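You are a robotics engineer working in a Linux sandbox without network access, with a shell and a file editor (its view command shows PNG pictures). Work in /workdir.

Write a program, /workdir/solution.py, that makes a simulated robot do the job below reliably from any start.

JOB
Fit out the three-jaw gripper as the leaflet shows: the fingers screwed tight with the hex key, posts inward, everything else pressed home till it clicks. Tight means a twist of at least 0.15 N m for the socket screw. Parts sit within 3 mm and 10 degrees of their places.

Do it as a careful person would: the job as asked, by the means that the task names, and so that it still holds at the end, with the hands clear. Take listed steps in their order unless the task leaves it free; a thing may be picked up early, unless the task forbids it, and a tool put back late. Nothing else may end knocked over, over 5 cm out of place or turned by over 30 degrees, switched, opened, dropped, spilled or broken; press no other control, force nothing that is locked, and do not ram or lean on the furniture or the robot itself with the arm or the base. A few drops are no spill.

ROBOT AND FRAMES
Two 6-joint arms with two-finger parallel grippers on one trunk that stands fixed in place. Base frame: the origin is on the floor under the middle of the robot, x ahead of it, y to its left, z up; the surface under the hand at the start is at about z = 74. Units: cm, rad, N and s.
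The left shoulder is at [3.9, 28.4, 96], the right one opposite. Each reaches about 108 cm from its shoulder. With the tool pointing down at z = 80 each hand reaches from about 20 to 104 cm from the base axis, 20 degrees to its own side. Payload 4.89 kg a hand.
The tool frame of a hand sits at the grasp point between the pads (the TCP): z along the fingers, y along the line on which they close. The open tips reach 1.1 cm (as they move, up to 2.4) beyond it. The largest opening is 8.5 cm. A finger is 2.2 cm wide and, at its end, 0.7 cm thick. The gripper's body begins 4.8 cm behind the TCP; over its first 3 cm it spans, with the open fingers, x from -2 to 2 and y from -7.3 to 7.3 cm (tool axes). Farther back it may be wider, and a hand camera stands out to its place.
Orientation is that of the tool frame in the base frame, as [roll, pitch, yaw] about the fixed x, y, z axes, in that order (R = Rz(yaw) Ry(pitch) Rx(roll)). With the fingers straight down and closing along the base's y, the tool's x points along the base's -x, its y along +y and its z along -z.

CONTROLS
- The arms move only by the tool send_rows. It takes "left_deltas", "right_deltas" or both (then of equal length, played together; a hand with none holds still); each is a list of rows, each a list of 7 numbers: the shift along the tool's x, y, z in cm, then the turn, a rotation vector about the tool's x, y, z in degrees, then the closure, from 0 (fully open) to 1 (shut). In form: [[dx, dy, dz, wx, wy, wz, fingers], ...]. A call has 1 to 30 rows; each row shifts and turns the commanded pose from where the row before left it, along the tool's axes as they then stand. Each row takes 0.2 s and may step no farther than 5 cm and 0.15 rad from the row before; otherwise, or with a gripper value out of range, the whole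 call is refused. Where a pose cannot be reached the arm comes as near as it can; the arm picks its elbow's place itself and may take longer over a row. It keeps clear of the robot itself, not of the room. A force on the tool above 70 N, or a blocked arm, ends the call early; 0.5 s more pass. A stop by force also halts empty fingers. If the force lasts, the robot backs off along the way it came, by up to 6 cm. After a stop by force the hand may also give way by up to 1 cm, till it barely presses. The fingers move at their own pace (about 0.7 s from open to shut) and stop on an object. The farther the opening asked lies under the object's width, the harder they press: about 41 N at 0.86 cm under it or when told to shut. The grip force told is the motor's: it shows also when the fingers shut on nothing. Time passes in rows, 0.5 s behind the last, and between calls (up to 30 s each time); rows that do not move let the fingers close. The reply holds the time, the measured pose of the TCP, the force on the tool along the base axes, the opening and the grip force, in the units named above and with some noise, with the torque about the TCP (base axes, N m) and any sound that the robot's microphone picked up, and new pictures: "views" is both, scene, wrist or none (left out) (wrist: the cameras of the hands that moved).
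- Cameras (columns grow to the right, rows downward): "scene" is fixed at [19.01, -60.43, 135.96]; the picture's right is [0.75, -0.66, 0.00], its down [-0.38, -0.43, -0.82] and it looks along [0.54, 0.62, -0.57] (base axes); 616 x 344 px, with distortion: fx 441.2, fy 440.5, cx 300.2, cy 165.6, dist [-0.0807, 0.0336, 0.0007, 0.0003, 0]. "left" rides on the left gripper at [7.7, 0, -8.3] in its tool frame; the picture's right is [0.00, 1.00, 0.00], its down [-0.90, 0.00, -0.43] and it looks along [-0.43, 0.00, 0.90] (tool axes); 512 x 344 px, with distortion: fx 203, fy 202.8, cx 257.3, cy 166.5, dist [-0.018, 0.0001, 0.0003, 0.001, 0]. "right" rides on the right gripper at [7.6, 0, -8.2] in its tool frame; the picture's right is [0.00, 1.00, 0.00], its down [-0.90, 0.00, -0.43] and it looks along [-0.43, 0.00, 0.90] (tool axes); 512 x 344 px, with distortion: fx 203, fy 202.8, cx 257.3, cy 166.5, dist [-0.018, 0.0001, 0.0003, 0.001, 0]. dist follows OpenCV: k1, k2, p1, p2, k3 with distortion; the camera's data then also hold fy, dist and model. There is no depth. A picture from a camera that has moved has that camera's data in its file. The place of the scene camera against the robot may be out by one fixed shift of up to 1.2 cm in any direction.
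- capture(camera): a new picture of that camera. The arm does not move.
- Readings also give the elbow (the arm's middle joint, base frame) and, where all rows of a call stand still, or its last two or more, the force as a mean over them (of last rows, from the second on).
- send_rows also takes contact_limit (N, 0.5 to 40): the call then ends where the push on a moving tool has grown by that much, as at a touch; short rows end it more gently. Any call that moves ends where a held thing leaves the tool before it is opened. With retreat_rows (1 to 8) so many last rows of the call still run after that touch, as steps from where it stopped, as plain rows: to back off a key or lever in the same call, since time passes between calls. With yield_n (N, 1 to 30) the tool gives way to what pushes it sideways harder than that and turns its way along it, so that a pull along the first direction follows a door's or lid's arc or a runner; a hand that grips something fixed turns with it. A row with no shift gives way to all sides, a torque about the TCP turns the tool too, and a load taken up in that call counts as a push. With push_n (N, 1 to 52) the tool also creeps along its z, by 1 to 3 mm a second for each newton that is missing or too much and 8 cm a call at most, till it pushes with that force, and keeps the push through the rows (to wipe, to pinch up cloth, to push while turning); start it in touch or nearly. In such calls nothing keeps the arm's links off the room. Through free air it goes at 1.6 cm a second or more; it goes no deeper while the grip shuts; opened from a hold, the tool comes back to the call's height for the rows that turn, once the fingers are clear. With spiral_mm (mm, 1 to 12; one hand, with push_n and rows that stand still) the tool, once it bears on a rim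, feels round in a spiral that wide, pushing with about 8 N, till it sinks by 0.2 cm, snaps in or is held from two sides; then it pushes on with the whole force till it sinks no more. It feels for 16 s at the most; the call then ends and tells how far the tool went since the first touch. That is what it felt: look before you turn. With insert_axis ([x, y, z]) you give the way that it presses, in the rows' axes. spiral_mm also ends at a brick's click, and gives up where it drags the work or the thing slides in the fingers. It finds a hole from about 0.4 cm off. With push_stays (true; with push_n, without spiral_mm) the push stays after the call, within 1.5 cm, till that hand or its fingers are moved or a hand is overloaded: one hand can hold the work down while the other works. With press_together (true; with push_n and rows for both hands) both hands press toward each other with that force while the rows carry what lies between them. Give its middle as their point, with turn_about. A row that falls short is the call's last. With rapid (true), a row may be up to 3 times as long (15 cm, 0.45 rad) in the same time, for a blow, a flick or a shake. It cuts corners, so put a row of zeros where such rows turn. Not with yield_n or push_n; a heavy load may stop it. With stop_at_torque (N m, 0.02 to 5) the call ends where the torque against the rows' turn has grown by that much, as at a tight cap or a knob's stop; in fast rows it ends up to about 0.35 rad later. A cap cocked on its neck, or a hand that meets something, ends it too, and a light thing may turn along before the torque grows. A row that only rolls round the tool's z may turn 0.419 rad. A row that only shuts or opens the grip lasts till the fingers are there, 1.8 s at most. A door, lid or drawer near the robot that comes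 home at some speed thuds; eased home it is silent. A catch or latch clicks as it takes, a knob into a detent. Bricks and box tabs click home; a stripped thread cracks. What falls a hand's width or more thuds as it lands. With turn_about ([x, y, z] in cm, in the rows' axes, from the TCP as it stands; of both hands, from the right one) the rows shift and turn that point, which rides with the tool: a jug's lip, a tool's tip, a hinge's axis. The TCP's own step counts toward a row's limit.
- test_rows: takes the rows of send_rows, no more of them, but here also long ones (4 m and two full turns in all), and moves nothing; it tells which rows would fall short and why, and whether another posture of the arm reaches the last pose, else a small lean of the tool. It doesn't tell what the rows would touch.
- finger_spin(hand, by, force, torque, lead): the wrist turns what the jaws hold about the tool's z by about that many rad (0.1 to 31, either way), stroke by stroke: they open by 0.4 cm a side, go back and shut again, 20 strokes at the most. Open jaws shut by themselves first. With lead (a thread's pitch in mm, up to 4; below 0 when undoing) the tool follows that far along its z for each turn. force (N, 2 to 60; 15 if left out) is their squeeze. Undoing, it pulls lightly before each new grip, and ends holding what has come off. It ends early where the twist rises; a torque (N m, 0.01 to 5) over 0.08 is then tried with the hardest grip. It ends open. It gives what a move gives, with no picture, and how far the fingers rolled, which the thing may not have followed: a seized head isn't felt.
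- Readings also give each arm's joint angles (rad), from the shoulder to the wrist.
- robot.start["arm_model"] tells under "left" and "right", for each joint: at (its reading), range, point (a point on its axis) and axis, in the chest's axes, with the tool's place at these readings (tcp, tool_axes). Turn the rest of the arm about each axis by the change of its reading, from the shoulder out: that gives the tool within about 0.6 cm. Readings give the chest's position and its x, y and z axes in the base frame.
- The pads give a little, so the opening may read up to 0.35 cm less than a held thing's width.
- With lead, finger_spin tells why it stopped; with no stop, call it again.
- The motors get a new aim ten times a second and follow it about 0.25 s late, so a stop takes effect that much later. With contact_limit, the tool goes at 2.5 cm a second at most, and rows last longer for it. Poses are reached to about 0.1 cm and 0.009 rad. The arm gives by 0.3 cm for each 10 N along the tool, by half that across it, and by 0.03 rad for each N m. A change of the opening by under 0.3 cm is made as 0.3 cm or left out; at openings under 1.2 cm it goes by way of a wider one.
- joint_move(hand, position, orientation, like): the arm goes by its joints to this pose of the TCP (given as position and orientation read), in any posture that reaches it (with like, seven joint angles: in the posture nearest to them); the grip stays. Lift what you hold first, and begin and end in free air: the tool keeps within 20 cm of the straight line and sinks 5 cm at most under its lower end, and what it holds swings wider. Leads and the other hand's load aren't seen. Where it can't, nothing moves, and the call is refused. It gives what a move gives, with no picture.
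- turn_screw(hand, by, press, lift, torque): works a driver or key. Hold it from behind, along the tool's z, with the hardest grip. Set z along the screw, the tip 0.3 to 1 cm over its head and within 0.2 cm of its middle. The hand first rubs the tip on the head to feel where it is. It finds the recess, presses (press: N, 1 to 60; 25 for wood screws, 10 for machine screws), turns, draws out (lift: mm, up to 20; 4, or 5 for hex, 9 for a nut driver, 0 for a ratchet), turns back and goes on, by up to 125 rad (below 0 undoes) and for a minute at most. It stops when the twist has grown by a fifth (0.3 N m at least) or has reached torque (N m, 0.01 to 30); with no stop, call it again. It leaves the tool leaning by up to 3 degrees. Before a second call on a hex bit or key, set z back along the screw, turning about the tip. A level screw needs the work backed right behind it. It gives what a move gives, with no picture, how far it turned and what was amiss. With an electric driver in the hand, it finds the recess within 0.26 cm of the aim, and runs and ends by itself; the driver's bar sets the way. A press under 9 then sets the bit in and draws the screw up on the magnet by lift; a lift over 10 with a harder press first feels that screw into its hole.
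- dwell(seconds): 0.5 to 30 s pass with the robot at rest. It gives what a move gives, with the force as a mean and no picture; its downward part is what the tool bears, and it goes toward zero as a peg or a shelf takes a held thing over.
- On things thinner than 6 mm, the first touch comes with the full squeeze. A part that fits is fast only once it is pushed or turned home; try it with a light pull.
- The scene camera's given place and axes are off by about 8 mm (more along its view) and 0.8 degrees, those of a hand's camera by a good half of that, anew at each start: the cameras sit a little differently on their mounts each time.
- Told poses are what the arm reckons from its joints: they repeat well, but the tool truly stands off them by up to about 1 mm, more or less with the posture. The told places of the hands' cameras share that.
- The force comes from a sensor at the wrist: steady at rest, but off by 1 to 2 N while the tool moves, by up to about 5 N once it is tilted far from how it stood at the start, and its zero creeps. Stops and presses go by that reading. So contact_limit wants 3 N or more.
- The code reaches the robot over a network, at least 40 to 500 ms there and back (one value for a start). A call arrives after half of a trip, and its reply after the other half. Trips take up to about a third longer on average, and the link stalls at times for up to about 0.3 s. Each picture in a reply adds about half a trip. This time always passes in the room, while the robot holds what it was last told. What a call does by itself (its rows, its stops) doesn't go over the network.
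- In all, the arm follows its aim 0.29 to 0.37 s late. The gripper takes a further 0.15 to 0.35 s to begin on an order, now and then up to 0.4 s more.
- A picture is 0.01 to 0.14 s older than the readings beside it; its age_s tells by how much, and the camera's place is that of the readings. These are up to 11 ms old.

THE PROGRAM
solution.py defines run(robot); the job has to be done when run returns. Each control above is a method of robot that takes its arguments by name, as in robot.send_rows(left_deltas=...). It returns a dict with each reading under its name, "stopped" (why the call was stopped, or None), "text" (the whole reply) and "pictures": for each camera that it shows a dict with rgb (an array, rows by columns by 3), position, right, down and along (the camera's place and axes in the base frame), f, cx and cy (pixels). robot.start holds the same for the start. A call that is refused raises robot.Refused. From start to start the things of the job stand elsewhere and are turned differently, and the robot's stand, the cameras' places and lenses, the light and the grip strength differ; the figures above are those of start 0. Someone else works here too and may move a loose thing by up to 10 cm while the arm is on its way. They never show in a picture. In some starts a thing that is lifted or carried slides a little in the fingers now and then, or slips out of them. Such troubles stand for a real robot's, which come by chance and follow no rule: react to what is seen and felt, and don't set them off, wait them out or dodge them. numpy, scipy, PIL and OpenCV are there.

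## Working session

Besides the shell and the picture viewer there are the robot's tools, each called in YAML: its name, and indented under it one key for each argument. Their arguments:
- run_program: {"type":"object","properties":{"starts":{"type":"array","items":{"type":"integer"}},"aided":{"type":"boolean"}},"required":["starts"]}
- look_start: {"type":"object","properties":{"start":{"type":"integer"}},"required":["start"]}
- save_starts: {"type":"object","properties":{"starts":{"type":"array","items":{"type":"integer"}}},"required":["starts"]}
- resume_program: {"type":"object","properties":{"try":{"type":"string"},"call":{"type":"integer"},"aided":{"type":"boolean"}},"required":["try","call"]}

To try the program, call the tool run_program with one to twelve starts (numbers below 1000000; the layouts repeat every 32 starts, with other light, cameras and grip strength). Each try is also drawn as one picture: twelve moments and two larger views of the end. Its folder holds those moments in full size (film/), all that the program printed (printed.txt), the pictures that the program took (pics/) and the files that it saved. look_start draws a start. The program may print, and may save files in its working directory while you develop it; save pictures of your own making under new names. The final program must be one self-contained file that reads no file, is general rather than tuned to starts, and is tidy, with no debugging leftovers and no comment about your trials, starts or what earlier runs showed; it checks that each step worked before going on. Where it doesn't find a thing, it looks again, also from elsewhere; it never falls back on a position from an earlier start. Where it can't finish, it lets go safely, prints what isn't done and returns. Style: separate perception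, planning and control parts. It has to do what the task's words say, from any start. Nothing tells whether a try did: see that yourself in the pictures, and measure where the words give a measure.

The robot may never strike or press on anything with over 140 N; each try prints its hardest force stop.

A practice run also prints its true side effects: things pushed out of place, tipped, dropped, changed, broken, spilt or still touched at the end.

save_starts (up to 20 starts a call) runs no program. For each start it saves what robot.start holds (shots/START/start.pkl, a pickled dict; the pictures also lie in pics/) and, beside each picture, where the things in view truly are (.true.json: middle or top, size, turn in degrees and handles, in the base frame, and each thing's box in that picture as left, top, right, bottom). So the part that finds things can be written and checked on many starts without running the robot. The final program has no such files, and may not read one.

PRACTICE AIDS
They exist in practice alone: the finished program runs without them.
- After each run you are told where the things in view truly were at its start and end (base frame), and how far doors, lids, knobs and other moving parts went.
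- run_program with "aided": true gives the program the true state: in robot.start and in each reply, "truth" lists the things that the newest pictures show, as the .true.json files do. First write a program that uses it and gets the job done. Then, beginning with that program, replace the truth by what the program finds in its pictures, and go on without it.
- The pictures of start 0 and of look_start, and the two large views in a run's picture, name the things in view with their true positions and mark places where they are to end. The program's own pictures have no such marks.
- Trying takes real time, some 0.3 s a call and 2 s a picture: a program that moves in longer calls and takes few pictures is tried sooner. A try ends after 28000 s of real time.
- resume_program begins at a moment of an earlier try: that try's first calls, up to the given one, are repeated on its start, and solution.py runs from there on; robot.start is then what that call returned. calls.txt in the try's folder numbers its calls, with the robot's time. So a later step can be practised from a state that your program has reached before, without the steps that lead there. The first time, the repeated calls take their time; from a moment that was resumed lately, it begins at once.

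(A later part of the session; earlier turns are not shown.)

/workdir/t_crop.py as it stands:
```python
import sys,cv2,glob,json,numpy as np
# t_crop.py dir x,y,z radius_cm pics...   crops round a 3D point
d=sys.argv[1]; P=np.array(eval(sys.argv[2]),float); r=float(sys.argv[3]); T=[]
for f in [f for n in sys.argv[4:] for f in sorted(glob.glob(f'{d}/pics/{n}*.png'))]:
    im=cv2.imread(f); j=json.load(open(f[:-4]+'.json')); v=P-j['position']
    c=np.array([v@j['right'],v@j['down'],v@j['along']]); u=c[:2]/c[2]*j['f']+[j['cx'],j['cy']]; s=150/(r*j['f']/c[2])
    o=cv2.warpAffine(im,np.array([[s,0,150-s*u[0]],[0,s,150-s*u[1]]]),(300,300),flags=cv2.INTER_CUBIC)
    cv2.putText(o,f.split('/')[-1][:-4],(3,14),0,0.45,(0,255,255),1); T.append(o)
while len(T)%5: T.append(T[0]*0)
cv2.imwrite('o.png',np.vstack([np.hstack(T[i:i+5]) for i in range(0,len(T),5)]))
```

```bash
cd /workdir && sed -n 312,415p src/b_see.py; cat t_240.py; cat dev_src/x_rec.py dev_src/x_dev.py dev_src/x_all.py
```

```text
            seen = plan_view(views, paper, self.frame @ points)[0]
            return poses[np.argmax(seen[:, :len(inside)].mean(1) - seen[:, len(inside):].mean(1))]

        along = np.arange(-15, 16, 1.5)
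        edge = contrast([Pose([x, 0, 0], turn(UP, yaw)) for x in np.arange(9, 30, 0.25) for yaw in range(-16, 17)],
                        grid([0.3, 0.7], along), grid([-0.3, -1], along))
        edge = contrast([edge @ Pose([0, y, 0]) for y in np.arange(-12, 12.1, 0.5)],
                        grid([0.3, 0.7], [-20.5, -19, -17, 17, 19, 20.5]),
                        grid([0.3, 0.7], [-25, -23, -22, 22, 23, 25]))
        slab = box(0, 33, -21.5, 21.5, -0.8, 0.3).placed(Pose(R=turn(Y, -55)))
        return placed([slab, box(-0.2, 20, -22, 22, 0, 0.6)], self.frame @ edge)

    def upper_level(self):
        bench = copy(self)
        bench.aloft = True
        return bench

    def level_of(self, part):
        return self.upper_level() if part.aloft else self

    def floor(self, points):
        """The height of what a part would lie on: the table, the base plate or a tray, or aloft the body's top."""
        local = self.frame.local(points) * vec(1, 1, 0)
        height = np.full(local.shape[:-1], PORT_TOP * self.aloft)
        for solid in (BODY, *CROWN) if self.aloft else (PLATE, *TRAYS):
            middle = solid.pose.p[2]
            height[solid.distance(local + middle * UP) < 0] = middle + solid.half[2]
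        return TABLE + height

    def loose(self, kind):
        """The loose parts of a kind, the plainest first."""
        return sorted((part for part in self.parts if part.kind is kind), key=lambda part: -part.quality)

    def mounted_at(self, place):
        return first(part for part in self.mounted if norm(part.pose.p - self.frame @ place.p) < 0.1)

    def wanting(self):
        """How many of each kind are neither mounted nor seen beyond doubt."""
        known = [part.kind for part in self.mounted + [part for part in self.parts if part.certain]]
        return {LOOSE_KEY: int(KEY not in known and LOOSE_KEY not in known),
                **{kind: len(places) - known.count(kind) for kind, places in PLACES.items()}}

    def inside(self, points):
        """How far points lie inside the table's front edge."""
        return self.frame.local(points)[..., 0] - self.front

    def near_fixture(self, point, margin=2.0):
        return clearance(FIXTURE, self.frame.local(point)) < margin

    def room(self):
        """The table, the wall at its left, the stores behind, the leaflet, and the robot's stand."""
        return [*placed([box(self.front, 80, self.right, self.left, -10, 0),
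                         box(-90, 80, self.left + 1.5, self.left + 20, -10, 150),
                         box(self.back, 80, self.right, self.left, 0, 13),
                         box(self.back + 13, 80, self.right, self.left, 0, 60)], self.frame),
                *self.leaflet, PEDESTAL]

    def obstacles(self, but=None):
        things = [part for part in self.mounted + self.parts if part is not but]
        return [*self.room(), *placed(FIXTURE, self.frame), self.key.solids[-1], *(s for t in things for s in t.solids)]


def smooth_over(image, weight, sigma):
    """A blur that draws only on the weighted pixels."""
    size = image.shape[1::-1]
    stack = cv2.resize(np.dstack([image * weight[..., None], weight]).astype(np.float32), None,
                       fx=0.25, fy=0.25, interpolation=cv2.INTER_AREA)
    stack = cv2.GaussianBlur(stack, (0, 0), sigma / 4) + 0.01 * cv2.GaussianBlur(stack, (0, 0), sigma)
    stack = cv2.resize(stack, size)
    return stack[..., :-1] / (stack[..., -1:] + 1e-6)


def ramp(value, none, full):
    return np.clip((value - none) / (full - none), 0, 1)


OVERHANG = 1.5          # how far beyond the table's front edge a part's coloured end is looked for


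class Look:
    """A view turned into maps of how much each pixel looks like each material, NaN where it cannot tell."""

    def __init__(self, view, bench):
        self.view, frame = view, bench.fixtures[view.hand]
        colour = view.colour(0.6)
        ground = frame.local(view.ground())
        scale = view.focal[0] / (view.camera.p[2] - TABLE)
        low = placed([PLATE, *TRAYS], frame)
        lids = [solid.face(UP) for solid in low]
        on_table = ((ground[..., 0] > bench.front - OVERHANG) & (ground[..., 0] < bench.back - 3)
                    & (ground[..., 1] > bench.right + 1.5) & (ground[..., 1] < bench.left - 1.5))
        self.clear = ~view.own_hand() & ~view.cover(bench.leaflet, 2)
        mounted = [solid for part in bench.mounted for solid in part.solids]
        free = self.clear & on_table & ~view.cover(placed([*TOWER, NOOK], frame) + mounted, 2)
        table = free & ~view.cover(low, 2) & (ground[..., 0] > bench.front + 0.7)
        usual = table_colour(colour, table)
        if bench.aloft:
            free = self.clear & view.cover(placed(TOWER, frame), 4) & ~view.cover(mounted, 2)
            lids, table = [BODY_LID.placed(frame)], np.zeros_like(table)
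            bare = plate = free & view.cover(lids) & ~view.cover(placed(CROWN + TOP_BOLTS, frame), 1)
        else:
            plate = free & view.cover(lids, 2) & ~view.cover(placed(SOCKETS + TRAY_HOLES, frame), 1)
            plate &= ~ndimage.binary_dilation(view.cover(low) & ~view.cover(lids))
            bare = plate & ~view.cover(placed(BOLTS, frame), 1)
from t_plan import *
B,P=scene(16)
p=B.loose(BLUE)[0]; g=first(P.ready_grip(h,p,PLACES[BLUE][0]) for h in P.hands_for(p)); B.parts.remove(p)
pts=load_points(g.width,BLUE,g.held); at=P.lift_off(g,pts); a,b=P.meeting(g.hand,BLUE,g.held)
w=P.low_way(g.hand,at,a,pts); last=at; i=0
print(g.hand,'front',B.frame.p[0]+B.front)
for r in rows_along(g.hand,[at,*w],4.5):
    last=last@Pose(r[:3],turn(r[3:])); i+=1; q=last@g.held
    print(i,q.p.round(1),'axis',q.R[:,2].round(2),'yaw',round(lean_and_yaw(g.hand,last)[1]))
import pickle, time, traceback
LOG = open('log.txt', 'w')
def log(*a): LOG.write(' '.join(map(str, a)) + '\n'); LOG.flush()
class Recorder:
    def __init__(s, robot):
        s.r = robot; s.start = robot.start; s.Refused = robot.Refused; s.n = 0; s.tag = ''; s.file = open('data.pkl', 'wb'); s.npic = 0
        s.keep(robot.start); s.truth = robot.start.get('truth')
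    def keep(s, r):
        if r.get('pictures'):
            pickle.dump((s.tag, s.n, r), s.file); s.file.flush(); s.npic += 1
            s.truth = r.get('truth')
    def __getattr__(s, name):
        def call(**kw):
            r = getattr(s.r, name)(**kw); s.n += 1
            hs = [h for h in SIDE if h + '_deltas' in kw or kw.get('hand') == h]
            opt = {k: v for k, v in kw.items() if not k.endswith('_deltas') and v != 'none'}
            t = f"#{s.n} {name if name != 'send_rows' else ''} t={r.get('clock')} {opt}"
            for h in hs:
                if h + '_position' in r:
                    R = Rotation.from_euler('xyz', r[h + '_orientation']).as_matrix(); le, ya = lean_and_yaw(h, Pose(r[h + '_position'], R))
                    t += f" | {h[0]}[{len(kw.get(h + '_deltas', []))}] {r[h + '_position']} lean{np.round(le[:2], 1).tolist()} yaw{ya:.1f} F{r[h + '_wrist_force']} Tz{r[h + '_torque'][2]} g{r[h + '_finger_gap']}/{r[h + '_gripper_force']}"
            extra = [l[:230] for l in r.get('text', '').split('\n') if not l.startswith(('stops so far', 'clock', 'left', 'right', 'chest', 'picture')) and l.strip()]
            if r.get('pictures'): t += f' PIC{s.npic}'
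            log(t, ('\n      >> ' + ' / '.join(extra)) if extra else '')
            s.keep(r)
            return r
        return call
NAME = {'key': KEY, 'blue': BLUE, 'red': RED, 'pusher': PUSHER, 'pad': PAD, 'finger': FINGER, 'pin': PIN, 'screw': SCREW}
def kind_of(t):
    w = t['name'].split(); return NAME.get(w[-1]) or (NAME.get(w[0]) if w[-1] == 'coupling' else None)
def print(*a): log('PRINT', *a)
class Dev(Job):
    def true(s, kind, p):
        c = [t for t in s.robot.truth or [] if kind_of(t) is (KEY if kind is LOOSE_KEY else kind)]
        return min(c, key=lambda t: norm(vec(*t['centre']) - p)) if c else None
    def tell(s, tag, kind, p):
        t = s.true(kind, p)
        log('TRUE', tag, kind.name, np.round(s.bench.frame.local(p), 1), *(('err', np.round(p - t['centre'], 2), 'yaw', t['yaw'], 'tilt', t['tilt']) if t else ('unseen',)))
    def sight(s, part, hand, pose):
        s.robot.tag = 'sight ' + part.kind.name
        same = super().sight(part, hand, pose); s.tell(f'sight same={same} q={part.quality:.2f} {part.posture} head={heading(part.axis):.0f}', part.kind, part.pose.p); return same
    def peek(s, hand, tag):
        s.robot.tag = tag; s.hands.reply = dict(s.hands.reply); s.robot.capture(camera=hand)
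    def hand_over(s, giver):
        h = super().hand_over(giver); kind, held = s.held[h]; s.peek(h, 'in hand ' + kind.name); P = s.hands.pose(h); t = s.true(kind, P.p)
        log('HELD', kind.name, t and (np.round(P.local(vec(*t['centre'])) - held.p, 2), t['tilt'])); return h
    def press_home(s, hand, kind, place, R):
        proud = super().press_home(hand, kind, place, R); s.peek(hand, 'mounted ' + kind.name); s.tell(f'pressed proud={proud:.2f}', kind, (s.bench.frame @ place).p); return proud
    def mount(s, kind, place):
        log('=====', kind.name); super().mount(kind, place)
    def take_stock(s, views):
        ok = super().take_stock(views); log('STOCK', ok, ' '.join(f"{p.kind.name[:3]}{p.quality * 100:.0f}{'' if p.usable else p.posture}" for p in s.bench.parts)); return ok
    def search(s):
        s.robot.tag = 'search'; super().search()
    def get_bearings(s):
        s.robot.tag = 'bearings'; super().get_bearings()
        log('FRAME', {h: f.p.round(2) for h, f in s.bench.fixtures.items()})
        pickle.dump({h: (f.p, f.R, s.hands.mount[h].p, s.hands.mount[h].R, 1) for h, f in s.bench.fixtures.items()}, open('cal.pkl', 'wb'))
    def gauge_key(s, hand):
        s.robot.tag = 'gauge'; super().gauge_key(hand); log('TIP', (s.held[hand][1] @ KEY_TIP).round(2).tolist())
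    def drive(s, hand, place):
        r = super().drive(hand, place); log('DRIVE', r[0], round(r[1], 2)); return r
    def tighten(s, place):
        log('===== tighten'); super().tighten(place); s.peek(first(s.held), 'tight'); s.tell('tight', SCREW, (s.bench.frame @ place).p)
    def stand_key(s, hand):
        log('===== key back'); s.robot.tag = 'holder'; super().stand_key(hand)
    def lay_down(s, hand):
        kind, held = s.held[hand]; log('LAY', kind.name, 'off', round(float(lean_to_lay(kind, held.R)[1]))); super().lay_down(hand)
    def close_on(s, grip):
        log('GRIP', grip.hand, grip.part.kind.name, grip.part.posture, 'ready', grip.ready, 'held', grip.held.p.round(2), 'w', round(grip.width, 2), round(grip.opening, 2)); super().close_on(grip)
    def recover(s):
        log('===== recover'); super().recover()
def run(robot):
    robot = Recorder(robot); job = Dev(robot); t0 = time.time()
    try: left = job.work(); log('LEFT', left); __builtins__['print']('left', len(left)) if isinstance(__builtins__, dict) else None
    except Exception: log(traceback.format_exc())
    finally: log('real', time.time() - t0, 'cpu', time.process_time())
```

```bash
cd /workdir && python3 t_crop.py runs/043_start252 49.1,4.0,76.5 5 023_l 031_l 034_l 036_l 039 040 042 043 044 047_l 054 058 059 068 069 071 072 073 130 142; sed -n 20,135p runs/043_start252/calls.txt | cut -c1-60 | paste - - - | head -50
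```

```text
20 75.5 s send_rows	21 76.6 s send_rows	22 81.0 s send_rows
23 83.4 s send_rows	24 86.1 s send_rows	25 88.5 s send_rows
26 91.4 s send_rows	27 95.3 s send_rows	28 97.5 s send_rows
29 99.7 s send_rows	30 101.8 s send_rows	31 133.2 s send_rows
32 134.6 s send_rows	33 139.5 s send_rows	34 142.0 s send_rows
35 144.6 s send_rows	36 147.1 s send_rows	37 149.9 s send_rows
38 153.9 s send_rows	39 156.1 s send_rows	40 158.3 s send_rows
41 160.4 s send_rows	42 190.5 s send_rows	43 191.8 s send_rows
44 196.8 s send_rows	45 199.2 s send_rows	46 201.9 s send_rows
47 204.3 s send_rows	48 207.2 s send_rows	49 211.1 s send_rows
50 213.3 s send_rows	51 215.5 s send_rows	52 217.7 s send_rows
53 249.2 s send_rows	54 250.7 s send_rows	55 254.5 s send_rows
56 256.0 s send_rows	57 257.1 s send_rows	58 264.0 s send_rows
59 269.1 s send_rows	60 271.4 s send_rows	61 272.8 s send_rows
62 274.1 s send_rows	63 279.8 s send_rows	64 282.4 s send_rows
65 284.1 s send_rows	66 286.4 s send_rows	67 296.2 s send_rows
68 297.5 s send_rows	69 298.8 s send_rows	70 299.9 s send_rows
71 301.2 s send_rows	72 304.0 s send_rows	73 305.5 s send_rows
74 307.0 s send_rows	75 308.3 s send_rows	76 311.9 s send_rows
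77 315.2 s send_rows	78 316.6 s send_rows	79 320.3 s send_rows
80 321.7 s send_rows	81 322.8 s send_rows	82 327.8 s send_rows
83 332.7 s send_rows	84 335.0 s send_rows	85 336.7 s send_rows
86 338.0 s send_rows	87 342.3 s send_rows	88 343.6 s send_rows
89 346.8 s send_rows	90 348.7 s send_rows	91 351.0 s send_rows
92 360.7 s send_rows	93 362.0 s send_rows	94 363.3 s send_rows
95 364.5 s send_rows	96 365.8 s send_rows	97 368.6 s send_rows
98 370.1 s send_rows	99 371.6 s send_rows	100 373.0 s send_rows
101 376.7 s send_rows	102 381.4 s send_rows	103 382.8 s send_rows
104 387.7 s send_rows	105 390.2 s send_rows	106 392.8 s send_rows
107 395.3 s send_rows	108 398.2 s send_rows	109 402.1 s send_rows
110 404.3 s send_rows	111 406.5 s send_rows	112 408.6 s send_rows
113 436.1 s send_rows	114 437.6 s send_rows	115 442.5 s send_rows
116 444.9 s send_rows	117 447.6 s send_rows	118 450.1 s send_rows
119 452.9 s send_rows	120 456.8 s send_rows	121 459.0 s send_rows
122 461.2 s send_rows	123 463.4 s send_rows	124 487.4 s send_rows
125 488.8 s send_rows	126 493.7 s send_rows	127 496.1 s send_rows
128 498.8 s send_rows	129 501.3 s send_rows	130 504.1 s send_rows
131 508.0 s send_rows	132 510.2 s send_rows	133 512.4 s send_rows
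134 514.6 s send_rows	135 536.1 s send_rows	
```

View /workdir/o.png

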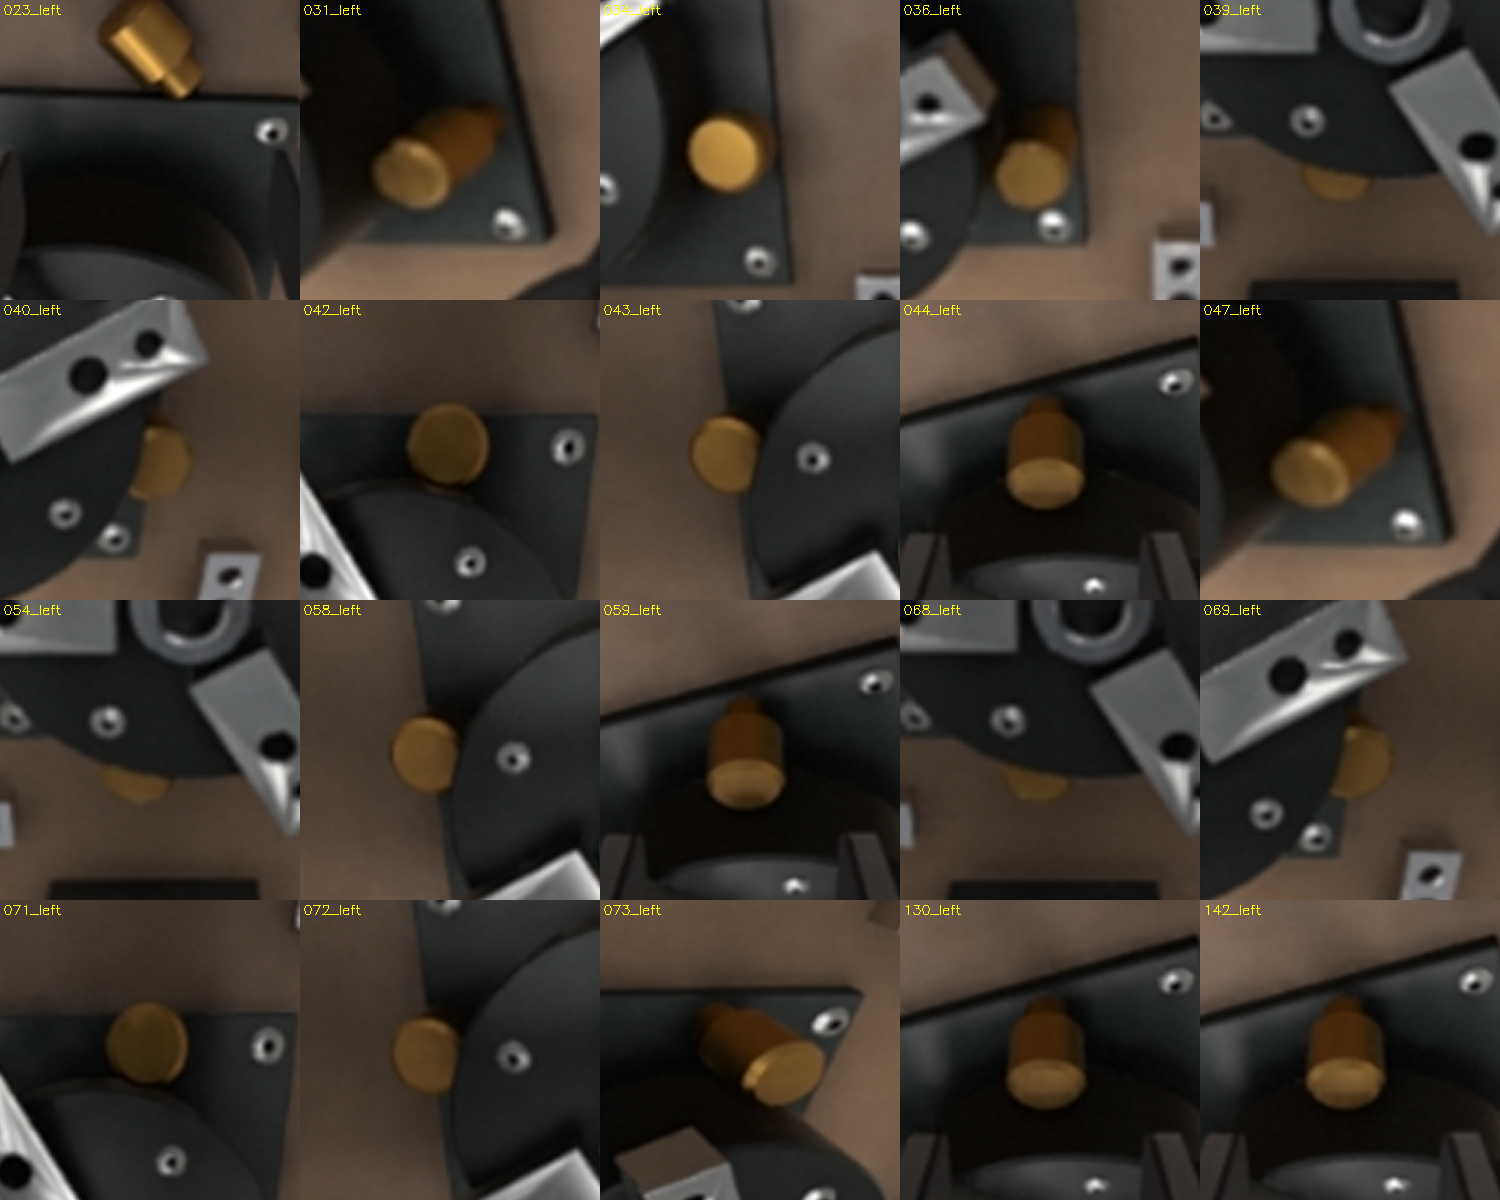

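```bash
cd /workdir && cat runs/043_start252/pics/044_left.json; echo; grep -n "def views" -A22 src/d_control.py; grep -n "mount" src/d_control.py; grep -ln "json" t_*.py; cat t_27.py | head -40
```

```text
{"position": [54.25, 18.04, 89.66], "right": [0.9405, -0.3398, -0.0018], "down": [-0.22, -0.613, 0.7588], "along": [-0.259, -0.7133, -0.6513], "f": 203.0, "cx": 257.3, "cy": 166.5, "fy": 202.8, "dist": [-0.018, 0.0001, 0.0003, 0.001, 0], "model": "radial", "age_s": 0.083}
114:    def views(self):
115-        return [View(picture, hand, self.pose(hand), self.mount[hand], self.gap(hand))
116-                for hand, picture in self.reply["pictures"].items() if hand in SIDE]
117-
118-    def look(self, paths):
119-        """Moves, lets the hands come to rest, and gives what their cameras see."""
120-        stopped = self.move({hand: [*path, path[-1], path[-1]] for hand, path in paths.items()}, views="wrist")
121-        if stopped:
122-            raise Failed(f"a move was stopped ({stopped})")
123-        return [view for view in self.views() if view.hand in paths]
15:        self.mount = {hand: Pose(CAMERA_MOUNT.p, CAMERA_MOUNT.R) for hand in SIDE}
115:        return [View(picture, hand, self.pose(hand), self.mount[hand], self.gap(hand))
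t_c.py
t_crop.py
t_mos.py
from t_det import *
d='runs/'+sys.argv[1]; kind=NAME[sys.argv[2]]; loc=vec(*map(float,sys.argv[3:6]))
V,B=loaded(d); c=B.frame@loc; ims=[]
for views,first in groups(V)[:3]:
    T=truths(views); t=min([t for t in T if kind_of(t) is kind],key=lambda t:norm(t['centre']-c)); print(views[0].n,B.frame.local(vec(*t['centre'])).round(2),t['yaw'],t['tilt'])
    B.disturbed=not first; L=[Look(v,B) for v in views]
    mat='steel' if kind is PIN else 'black'
    sp=spots(mat,0.6,L,B,14); near=min(sp,key=lambda p:norm(p-c)); print('spot',B.frame.local(near).round(1))
    fits=[fit_posture(kind,post,near,0,L,B) for post in kind.postures]
    LL=[l for l in L if any(l in f.looks for f in fits)]
    for f in fits: print('  ',f.posture,round(rate(f,LL),2),round(f.quality,2),B.frame.local(f.pose.p).round(2),round(heading(f.axis)),round(tilt_of(f.axis)))
    row=[]
    for l in LL[:4]:
        v=l.view; r=int(3.5*v.focal[0]/norm(v.camera.p-c)); s=110/r; m=l.maps[mat]
        row.append(patch(v,c,r,s,lines=[(fits[0].solids,(255,0,0))],gain=1.3))
        row.append(patch(v,c,r,s,img=np.dstack([np.nan_to_num(m),np.nan_to_num(m),np.isnan(m)*.5])*255))
    while len(row)<8: row.append(row[0]*0)
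    ims+=row
tile(ims,8,'v/a.png')
```

```bash
cd /workdir && cat src/c_plan.py
```

```text
# ======================================================================
# Planning
# ======================================================================

TRAVEL = 94.0           # the height at which an empty hand passes over everything
KEY_TRAVEL = 99.0       # the same with the key in it
PARK = {"left": Pose([50, 35, 102], tool(-30)), "right": Pose([48, -46, 102], tool())}


def free_yaw(hand, position):
    """The tool's yaw at which the wrist is in the middle of its roll."""
    reach = position[:2] - vec(6, 42 * SIDE[hand])
    return heading(reach) + SIDE[hand] * np.degrees(np.arcsin(13.6 / max(norm(reach), 20)))


def lean_and_yaw(hand, pose):
    """A pose's orientation as a lean from the vertical and a yaw within the wrist's roll."""
    lean, middle = swing(-UP, pose.R[:, 2]), free_yaw(hand, pose.p)
    return lean, middle + wrap(heading(-turn(-lean) @ pose.R[:, 0]) - middle)


def poses_between(hand, start, end, step):
    """Poses a row apart; the yaw goes the way round that the wrist can follow."""
    a, b = (np.r_[pose.p, *lean_and_yaw(hand, pose)] for pose in (start, end))
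    d = b - a
    only_rolls = norm(d[:3]) < 0.1 and norm(d[3:6]) < 0.3
    turning = norm(d[3:6]) + abs(d[6])
    count = max(1, int(np.ceil(max(norm(d[:3]) / step, turning / (22 if only_rolls else 8.4)) - 1e-6)))
    states = [a + d * (i + 1) / count for i in range(count)]
    return [Pose(s[:3], turn(s[3:6]) @ tool(s[6])) for s in states]


def rows_along(hand, path, step):
    rows, last = [], path[0]
    for start, end in zip(path, path[1:]):
        for pose in poses_between(hand, start, end, step):
            change = last.inverse() @ pose
            row = np.r_[change.p, turn_vector(change.R)]
            if abs(row[5]) > 8.5:
                row[:5] = 0
            rows.append(row)
            last = last @ Pose(row[:3], turn(row[3:]))
    return rows


class Arm:
    """One arm's kinematics; angles count from those at which the robot describes it."""

    def __init__(self, model, chest):
        used = [i for i, axis in enumerate(model["axis"]) if any(axis)]
        self.points = chest @ np.array(model["point"])[used]
        self.axes = np.array(model["axis"])[used] @ chest.R.T
        self.limits = np.degrees(np.array(model["range"]) - np.array(model["at"])[:, None])[used]
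        self.tool = chest @ Pose(model["tcp"], np.array(model["tool_axes"]).T)

    def forward(self, angles):
        frame, points, axes = Pose(), [], []
        for point, axis, R in zip(self.points, self.axes, turn(self.axes * angles[:, None])):
            points.append(frame @ point)
            axes.append(frame.R @ axis)
            frame = frame @ Pose(point - R @ point, R)
        return frame @ self.tool, np.array(points), np.array(axes)

    def spine(self, goal):
        """Points along the arm from the shoulder to the hand with the tool at a pose; None if it is out of reach."""
        angles = np.zeros(6)
        for _ in range(30):
            pose, points, axes = self.forward(angles)
            z = pose.R[:, 2]
            error = np.r_[goal.p - pose.p, 30 * np.cross(z, goal.R[:, 2])]
            if norm(error) < 0.05:
                break
            jacobian = np.c_[np.cross(axes, pose.p - points), 30 * (axes - np.outer(axes @ z, z))].T
            step = np.degrees(np.linalg.solve(jacobian.T @ jacobian + 4 * np.eye(6), jacobian.T @ error))
            angles = np.clip(angles + step / max(1, np.abs(step).max() / 25), *(self.limits + vec(10, -10)).T)
        else:
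            return None
        if norm((points[3] - points[0])[:2]) < 15.5:
            return None
        middle = self.limits[5].mean()
        if abs(wrap(turn_vector(goal.R @ pose.R.T) @ axes[5] - middle)) > self.limits[5, 1] - middle - 15:
            return None
        return np.vstack([np.linspace(a, b, 6) for a, b in zip(points, points[1:])])


@cache
def hand_points(gap):
    """Points on the fingers and points on the rest of the hand."""
    solids = hand_solids(gap)
    return np.vstack([s.skin(0.5) for s in solids[:4]]), np.vstack([s.skin(1.2) for s in solids[4:]])


@dataclass
class Grip:
    hand: str
    part: Part
    pose: Pose
    width: float
    opening: float
    ready: bool             # whether the part can go on to its place from this grip, or has to be laid down first

    @property
    def held(self):
        """The part's pose in the tool frame."""
        return self.pose.inverse() @ self.part.pose

    @property
    def hover(self):
        return self.pose.ahead(-8)


def stands_out(kind):
    """How much of a lying part's head is left free for the second hand."""
    return {PIN: 1.3, SCREW: 1.45, LOOSE_KEY: 3.2}.get(kind, 1.7)


def held_by_head(kind):
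    """A lying part's pose in the hand that has taken it over."""
    depth = {PIN: 1.0, SCREW: 0.95, LOOSE_KEY: 2.7}.get(kind, 1.4)
    return Pose([0, 0, tip_reach(2) - depth + kind.half_length], DOWN)


BAR_HOLDS = [Pose([0, 0, 0.3], DOWN @ turn(UP, yaw)) for yaw in (0, 180)]   # a finger held across its middle
SWING_GAP = 6.4         # an opening that takes in a mounted finger however it has swung round its pin


def width_across(kind, z):
    """A part's width under fingers that close across its axis at z."""
    return 2 * float(kind.radius(z + np.linspace(-0.9, 0.9, 7)).max())


def ways_to_hold(part, ready):
    """Each as: the point between the pads, the closing direction, the width, how far the tips may pass, a cost."""
    kind, centre, (along, across, axis) = part.kind, part.pose.p, part.pose.R.T
    if kind is KEY:
        return [(centre + 4.2 * axis, across, 1.9, 2.5, 0)]
    if kind is FINGER:
        bar = centre - 1.6 * axis
        if part.usable:
            return [(bar + x * along, across, 2.0, 0.5, abs(x)) for x in (0, 0.8)] + [(bar, along, 5.2, 0.5, 4)]
        ways = ((bar, along, 5.2), (bar + along, across, 2.0), (bar + along, axis, 1.15))
        return [(point, way, width, 0.8, 0) for point, way, width in ways if abs(way[2]) < 0.5]
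    if abs(axis[2]) > 0.9:
        return [(centre + 0.2 * UP, towards(yaw), width_across(kind, 0), 0.75, 0) for yaw in range(0, 180, 20)]
    across = unit(np.cross(UP, axis))
    deepest = float(kind.radius(kind.half_length)) - 0.12
    if ready:
        z = kind.half_length - stands_out(kind) - 1.1
        return [(centre + z * axis, across, width_across(kind, z), min(deepest, 0.4) if kind is SCREW else deepest, 0)]
    end = kind.half_length - 0.15
    crosswise = [*itertools.product((0, 0.8, -0.8), (0, 20, -20, 40, -40)), (end, 0), (-end, 0)]
    return [(centre + z * axis, turn(UP, skew) @ across, width_across(kind, z), deepest,
             2 * abs(z) + abs(skew) * (1 + abs(z)) / 12) for z, skew in crosswise] + [
        (centre, turn(UP, skew) @ axis, 2 * kind.half_length, deepest, 2 + abs(skew) / 8)
        for skew in (0, 12, -12) if kind.is_round]


LAY_ANGLES = np.array(list(itertools.product(range(-60, 33, 4), range(-32, 33, 4))))
LAY_LEANS = np.array([tool(0, pitch, roll) for pitch, roll in LAY_ANGLES])


def lean_to_lay(kind, held_turn):
    """The pitch and roll that bring a held part nearest to its posture of use, and how far off that leaves it."""
    off = kind.tipped(LAY_LEANS[:, 2] @ held_turn)
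    best = np.argmin(off + 0.2 * np.abs(LAY_ANGLES).sum(1))
    return LAY_ANGLES[best], off[best]


def stances(hand, part, ready):
    """Every way worth trying for the fingers to stand round a part, the cheapest first.

    Each as: a cost, the pose of the point midway between the fingertips, the width, how far the tips may pass."""
    kind = part.kind
    rolls = (0,) if ready and not kind.lies else (0, 8, -8, 16, -16) + (() if ready else (26, -26))
    pitches, sides = ((0,), (0,)) if ready else ((0, 12, -12, 24, -24, 36, -36, 48, -48), (0, 0.7, -0.7))
    leans = [(abs(roll) / 8 + abs(pitch) / 15, turn(X, roll) @ turn(Y, pitch)) for roll in rolls for pitch in pitches]
    bearable = 15 + max(0, kind.tipped(part.pose.R[2]) - 90)
    found = []
    for (point, way, width, deepest, cost), sign in itertools.product(ways_to_hold(part, ready), (1, -1)):
        y = sign * way
        square = part.axis if ready and kind.lies and kind is not SCREW else y
        z = unit(square * square[2] - UP)
        level = np.c_[np.cross(y, z), y, z]
        cost += abs(wrap(heading(-level[:, 0]) - free_yaw(hand, point))) / 200
        for dearer, lean in leans:
            pose = Pose(point, level @ lean)
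            if not part.usable:
                dearer += max(0, lean_to_lay(kind, pose.R.T @ part.pose.R)[1] - bearable) / 5
            found += [(cost + dearer + abs(x), pose @ Pose(-x * X), width, deepest) for x in sides]
    return sorted(found, key=lambda stance: stance[0])


NUDGE = 3.5             # how far a hemmed-in part is pushed
NUDGE_STANCES = list(itertools.product((0, 90, 180, 270), (0, 12, -12, 24, -24, 36, -36), (0, 20, -20),
                                       (0, 0.5, -0.5, 1, -1, 1.3, -1.3)))      # yaw, pitch, roll, offset to the side


class Terrain:
    """How high things stand over the table, with a margin above and around them."""
    CORNER, CELL, SIZE = vec(0, -90), 0.5, 360

    def __init__(self, solids):
        skin = np.vstack([solid.skin(max(0.7, solid.half.max() / 30)) for solid in solids])
        tops = np.full((self.SIZE, self.SIZE), TABLE + 1.2)
        np.maximum.at(tops, self.cells(skin), skin[:, 2])
        self.tops = ndimage.maximum_filter(tops, 7) + 1.5

    def cells(self, points):
        return tuple(np.clip((points[:, :2] - self.CORNER) / self.CELL, 0, self.SIZE - 1).astype(int).T)

    def lack(self, points):
        """How far these points would have to rise to be clear of it."""
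        return (self.tops[self.cells(points)] - points[:, 2]).max()


def load_points(gap, kind=None, held=None):
    """Points on the hand and on what it holds, in the tool frame."""
    load = [solid.skin(0.7) for solid in placed(kind.solids, held)] if kind else []
    return np.vstack([*hand_points(round(gap, 1)), *load])


class Planner:
    """Chooses grips, places and poses that the arms reach with room to spare."""

    def __init__(self, bench, start):
        chest = Pose(start["chest position"], np.array(start["chest axes"]).T)
        self.bench, self.failed = bench, []
        self.arms = {hand: Arm(start["arm_model"][hand], chest) for hand in SIDE}
        self.parked = {hand: np.vstack([self.arms[hand].spine(PARK[hand]), PARK[hand].p]) for hand in SIDE}

    def reaches(self, hand, *poses):
        tall = [rod(7, 0, 12.6).placed(self.bench.frame), *self.bench.key.solids]
        for pose in poses:
            spine = self.arms[hand].spine(pose)
            if spine is None or clearance(self.bench.room(), spine).min() < 7 or clearance(tall, spine[:-3]).min() < 6:
                return False
            if norm(spine[:, None] - self.parked[OTHER[hand]]).min() < 20:
                return False
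        return True

    def nearby(self, point, but=None):
        """The obstacles that a hand at this point could meet, the nearest first."""
        solids = [(s.distance(point), s) for s in self.bench.obstacles(but)]
        return [s for distance, s in sorted(solids, key=lambda pair: pair[0]) if distance < 28]

    @staticmethod
    def has_room(pose, gap, obstacles, margin):
        """Whether the hand stays clear, even if it is off to any side by the margin."""
        fingers, rest = hand_points(round(gap, 1))
        fingers, rest = ((pose @ fingers)[:, None] + ring(margin, 0, 4)), pose @ rest
        for solid in obstacles:
            distance = solid.distance(pose.p)
            if distance < 4 + gap / 2 and solid.distance(fingers).min() < 0.05:
                return False
            if distance < 20 and solid.distance(rest).min() < min(0.4 + 1.5 * margin, 0.1 + 4 * margin):
                return False
        return True

    def has_failed(self, pose):
        return any(norm(pose.p - other.p) < 0.7 and abs(pose.R[:, 1] @ other.R[:, 1]) > 0.98 for other in self.failed)

    def find_grip(self, hand, part, ready, accept=lambda grip: True):
        """The best grip on a part: upright, deep and wide open, as far as its surroundings allow."""
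        if ready and not part.usable or not 14 < norm(part.pose.p[:2] - self.arms[hand].points[0, :2]) < 95:
            return None
        obstacles = self.nearby(part.pose.p, part)
        body = np.vstack([s.skin(0.5) for s in placed(part.kind.solids, part.pose)])
        sunk = min(clearance(obstacles, body).min(), 0)
        allowances = [(1.6, 0.32, 0), (1.0, 0.2, 1.5), (0.6, 0.12, 6)]     # spare opening, margin, cost
        allowances += [] if ready else [(1.6, 0.03, 9), (0.6, 0.03, 14)]
        best, least = None, np.inf
        for cost, tips, width, deepest in stances(hand, part, ready):
            if cost >= least:
                break
            local = tips.local(body)
            between = local[np.abs(local[:, 0]) < 1.15, 1]
            tips, span = tips @ Pose(Y * (between.max() + between.min()) / 2), np.ptp(between)
            depths = [*zip(np.linspace(deepest, min(deepest, 0.3), 3), (0, 1, 2))] + ([] if ready else [(0.12, 6)])
            grips = [(shallow + tight, margin,
                      Grip(hand, part, tips.ahead(depth - tip_reach(width)), width, min(span + spare, FULL_GAP), ready))
                     for depth, shallow in depths for spare, margin, tight in allowances]
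            _, margin, easiest = grips[-1]
            if not (self.has_room(easiest.pose, easiest.opening, obstacles, margin) and accept(easiest)
                    and self.reaches(hand, easiest.pose, easiest.hover.at_height(TRAVEL))):
                continue
            for dearer, margin, grip in sorted(grips, key=lambda choice: choice[0]):
                way_out = [grip.pose.ahead(-2), grip.pose.ahead(-5), grip.hover, grip.hover.shifted(4 * UP)]
                if (cost + dearer < least and not self.has_failed(grip.pose)
                        and self.has_room(grip.pose, width, obstacles, 0)
                        and all(self.has_room(pose, grip.opening, obstacles, margin) for pose in [grip.pose, *way_out])
                        and all(clearance(obstacles, body + pose.p - grip.pose.p).min() > sunk for pose in way_out)):
                    best, least = grip, cost + dearer
        return best

    def find_nudge(self, part):
        """A stroke of the shut fingertips that pushes a hemmed-in part to where it has more room.

        Gives the hand and the poses at which the stroke begins and ends."""
        bench, obstacles, centre = self.bench.level_of(part), self.nearby(part.pose.p, part), part.pose.p
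        body = np.vstack([solid.skin(0.3) for solid in placed(part.kind.solids, part.pose)])
        walls = [s for s in self.bench.obstacles(part) if s.corners()[:, 2].max() > body[:, 2].min() + 0.45]
        tips, steps, choices = np.vstack([s.corners() for s in hand_solids(0)[:4]]), np.arange(-5, 0, 0.25), []
        for course in range(0, 360, 15):
            room = clearance(walls, body + np.linspace(0, NUDGE, 7)[:, None, None] * towards(course)).min(1)
            inside = bench.inside(centre + NUDGE * towards(course))
            if room.min() > room[0] - 0.15 and room[-1] > room[0] + 0.5 and inside > 4:
                choices += [(abs(side) + (abs(pitch) + abs(roll)) / 15 + (yaw % 180) / 90 - 2 * min(room[-1], 2),
                             towards(course), tool(course + 90 + yaw, pitch, roll), side)
                            for yaw, pitch, roll, side in NUDGE_STANCES]
        for _, way, R, side in sorted(choices, key=lambda choice: choice[0]):
            points = tips @ R.T
            level = Pose(centre + side * np.cross(UP, way) - tip_reach(0) * R[:, 2], R)
            floor = bench.floor(level.p + points + np.arange(-2, NUDGE)[:, None, None] * way).max()
            level = level.at_height(floor + 0.12 - points[:, 2].min())
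            apart = clearance(hand_solids(0)[:4], level.local(body - steps[:, None, None] * way)).min(1)
            if apart[0] < 0.4 or apart.min() > -0.15:
                continue
            start = level.shifted(steps[np.argmax(apart < 0.4) - 1] * way)
            stroke = [start.shifted(distance * way) for distance in np.linspace(0, NUDGE + 0.5, 5)]
            poses = stroke + [pose.ahead(-back) for pose in (start, stroke[-1]) for back in (2, 5, 8)]
            if not self.has_failed(start) and all(self.has_room(pose, 0, obstacles, 0.12) for pose in poses):
                for hand in self.hands_for(part):
                    if all(self.reaches(hand, pose, pose.ahead(-8).at_height(TRAVEL)) for pose in stroke[::4]):
                        return hand, start, stroke[-1]
        return None

    def lift_off(self, grip, points):
        """The nearest pose back along a grip at which the hand and its part are clear of everything."""
        terrain = Terrain(self.bench.obstacles())
        poses = [grip.pose.ahead(-distance) for distance in np.arange(3, 8.0)]
        return first(pose for pose in poses if terrain.lack(pose @ points) <= 0) or grip.hover

    def low_way(self, hand, start, goal, points):
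        """A path to above the goal on which a fall does little harm.

        It leads away from the table's edge first, and keeps close over the table and what stands on it."""
        inland = start.shifted(max(min(self.bench.inside(goal.p), 13) - self.bench.inside(start.p), 0) * X)
        poses = [start, *poses_between(hand, start, inland, 3), *poses_between(hand, inland, goal, 3)]
        terrain, heights = Terrain(self.bench.obstacles()), []
        for pose in poses:
            spine = self.arms[hand].spine(pose)
            arm = [] if spine is None else (spine[:, None] + ring(4.5, -5, 6))
            heights.append(pose.p[2] + terrain.lack(np.vstack([pose @ points, *arm])))
        heights = np.minimum(ndimage.maximum_filter1d(heights, 3), KEY_TRAVEL)
        heights[[0, -1]] = np.maximum(heights[[0, -1]], [start.p[2], goal.p[2]])
        path = [pose.at_height(z) for pose, z in zip(poses, ndimage.grey_closing(heights, 5))]
        return [path[0], *path]

    def mount_pose(self, hand, kind, held, place, gap):
        """The tool pose that puts a held part at its place on the fixture; round parts may turn as they like."""
        home = self.bench.fixtures[hand] @ place
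        obstacles = self.nearby(home.p)
        poses = [home @ Pose(R=turn(UP, yaw)) @ held.inverse() for yaw in range(0, 360, 15 if kind.is_round else 360)]
        poses.sort(key=lambda pose: abs(lean_and_yaw(hand, pose)[1] - free_yaw(hand, pose.p)))
        if not self.reaches(hand, poses[0], poses[0].at_height(TRAVEL)):
            return None
        for margin, pose in itertools.product((0.6, 0.3, 0.1), poses[:16]):
            if self.has_room(pose, gap, obstacles, margin):
                return pose
        return None

    def holder_pose(self, hand, held):
        """The tool pose that stands the held key in its holder, turned as it was if the arm can."""
        poses = [self.bench.key.pose @ Pose(R=turn(UP, yaw)) @ held.inverse() for yaw in (0, 180)]
        return first(pose for pose in poses if self.reaches(hand, pose, pose.at_height(TRAVEL)))

    def ready_grip(self, hand, part, place):
        """A grip from which the part can go on to its place: in the same hand, or a lying part in the other."""
        kind = part.kind
        if not kind.lies:
            return self.find_grip(hand, part, True,
                                  lambda g: self.mount_pose(hand, kind, g.held, place, g.width + 1) is not None)
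        taker, held = OTHER[hand], held_by_head(kind)
        goal = self.holder_pose(taker, held) if kind is LOOSE_KEY else self.mount_pose(taker, kind, held, place, 3)
        return goal and self.find_grip(hand, part, True)

    def any_grip(self, part):
        return first(self.find_grip(hand, part, False) for hand in self.hands_for(part))

    @staticmethod
    def hands_for(part):
        return sorted(SIDE, key=lambda hand: -SIDE[hand] * part.pose.p[1])

    def open_spots(self, hand, radius):
        """Places on bare table where both hands can get at a thing; first those with room, far from the edge."""
        bench = self.bench
        spots = bench.frame @ grid(np.arange(bench.front + 7, 8, 1.5), np.arange(-30, 30.1, 1.5))
        spots = spots[spots[:, 0] > 32]
        unlucky = [Solid(pose.at_height(TABLE), [0.1] * 3) for pose in self.failed]
        room = np.minimum(clearance(bench.obstacles()[1:] + unlucky, spots + UP), radius)
        off_middle = np.abs(bench.inside(spots) - 20)
        return spots[np.argsort(0.08 * np.abs(spots[:, 1] - 6 * SIDE[hand]) - room + off_middle / radius)[:40]]

    def lay_down_pose(self, hand, kind, held, gap):
        """A tool pose that puts a held part on open table, as near to its posture of use as there is room for.

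        After a grip has failed, another spot and another turn are chosen."""
        lean, _ = lean_to_lay(kind, held.R)
        yaws = np.roll([0, 45, 90, -45, 135, -90], -len(self.failed))
        for share, spot, yaw in itertools.product((1, 0.85, 0.7, 0.5, 0), self.open_spots(hand, 7), yaws):
            turned = Pose(R=tool(free_yaw(hand, spot) + yaw * SIDE[hand], *share * lean))
            points = turned @ load_points(gap, kind, held)
            pose = turned.shifted(spot - vec(*(turned @ held.p)[:2], points[:, 2].min()))
            obstacles, way_out = self.nearby(spot), [pose.shifted(0.5 * UP), pose.ahead(-6)]
            if (clearance(obstacles, points + pose.p + UP).min() > 0.8 and self.reaches(hand, *way_out)
                    and all(self.has_room(step, gap, obstacles, 0.6) for step in way_out)):
                return pose
        raise Failed(f"there is no room to lay the {kind.name} down")

    def meeting(self, giver, kind, held):
        """The poses of both hands, leaning toward each other, at which one takes the part's head from the other.

        They meet as low as there is room for, and well inside the table's edge."""
        taker, head, bench = OTHER[giver], kind.half_length * UP, self.bench
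        taking = Pose(R=turn(X, -45 * SIDE[taker]) @ tool())
        R = min((turn(X, -45 * SIDE[giver]) @ tool(yaw) for yaw in (90, -90)),
                key=lambda R: R @ held.R[:, 2] @ taking.R[:, 2])
        giving = Pose(R=turn(swing(R @ held.R[:, 2], -taking.R[:, 2])) @ R)
        giving, taking = (pose.shifted(-(pose @ own @ head)) for pose, own in
                          ((giving, held), (taking, held_by_head(kind))))
        empty = [pose.ahead(-back) @ load_points(3.5) for pose in (giving, taking) for back in (0, 5, 10)]
        points = np.vstack([giving @ load_points(3.5, kind, held), *empty])
        terrain = Terrain(bench.obstacles())
        spots = grid(np.maximum(bench.frame.p[0] + np.arange(-18, -10, 1.5), 35), np.arange(-12, 12.1, 2))
        spots[:, 2] = [terrain.lack(points + spot) for spot in spots]
        for spot in spots[np.argsort(spots[:, 2] + 0.1 * np.abs(spots[:, 1]) - 0.4 * bench.inside(spots))]:
            poses = giving.shifted(spot), taking.shifted(spot)
            if all(self.reaches(hand, pose, pose.ahead(-10)) for hand, pose in zip((giver, taker), poses)):
                return poses
        raise Failed(f"there is no room to hand the {kind.name} over")

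    def turns_screw(self, hand, place):
        """Whether a hand can work the key over a screw."""
        above = Pose(self.bench.frame @ place.p, tool(free_yaw(hand, self.bench.frame @ place.p)))
        return self.reaches(hand, above.at_height(KEY_TRAVEL), above.at_height(KEY_TRAVEL - 6))

    def gauge_pose(self, hand, length):
        """A tool pose at which the held key's tip stands on open table."""
        for spot in self.open_spots(hand, 4.5):
            pose = Pose(spot + length * UP, tool(free_yaw(hand, spot)))
            if self.has_room(pose, 2, self.nearby(spot), 0.6) and self.reaches(hand, pose):
                return pose
        raise Failed("there is no room to gauge the key")

    def key_grip(self, key, place):
        """A grip on the key by a hand that can turn this screw, and as many of the others as may be."""
        hands = sorted(self.hands_for(key), key=lambda hand: -sum(self.turns_screw(hand, p) for p in PLACES[SCREW]))
        return first(self.find_grip(hand, key, True) for hand in hands if self.turns_screw(hand, place))

    def stays_in_reach(self, part):
        """Whether a part could still be taken when all that comes before it is mounted."""
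        bench, kinds = self.bench, list(PLACES)
        mounted, parts = bench.mounted, bench.parts
        bench.mounted = [Part(kind, bench.frame @ place) for kind in kinds[:kinds.index(part.kind) + 1]
                         for place in PLACES[kind]]
        bench.parts = []
        grips = [self.find_grip(hand, part, True) for hand in SIDE]
        bench.mounted, bench.parts = mounted, parts
        return any(grips)
```

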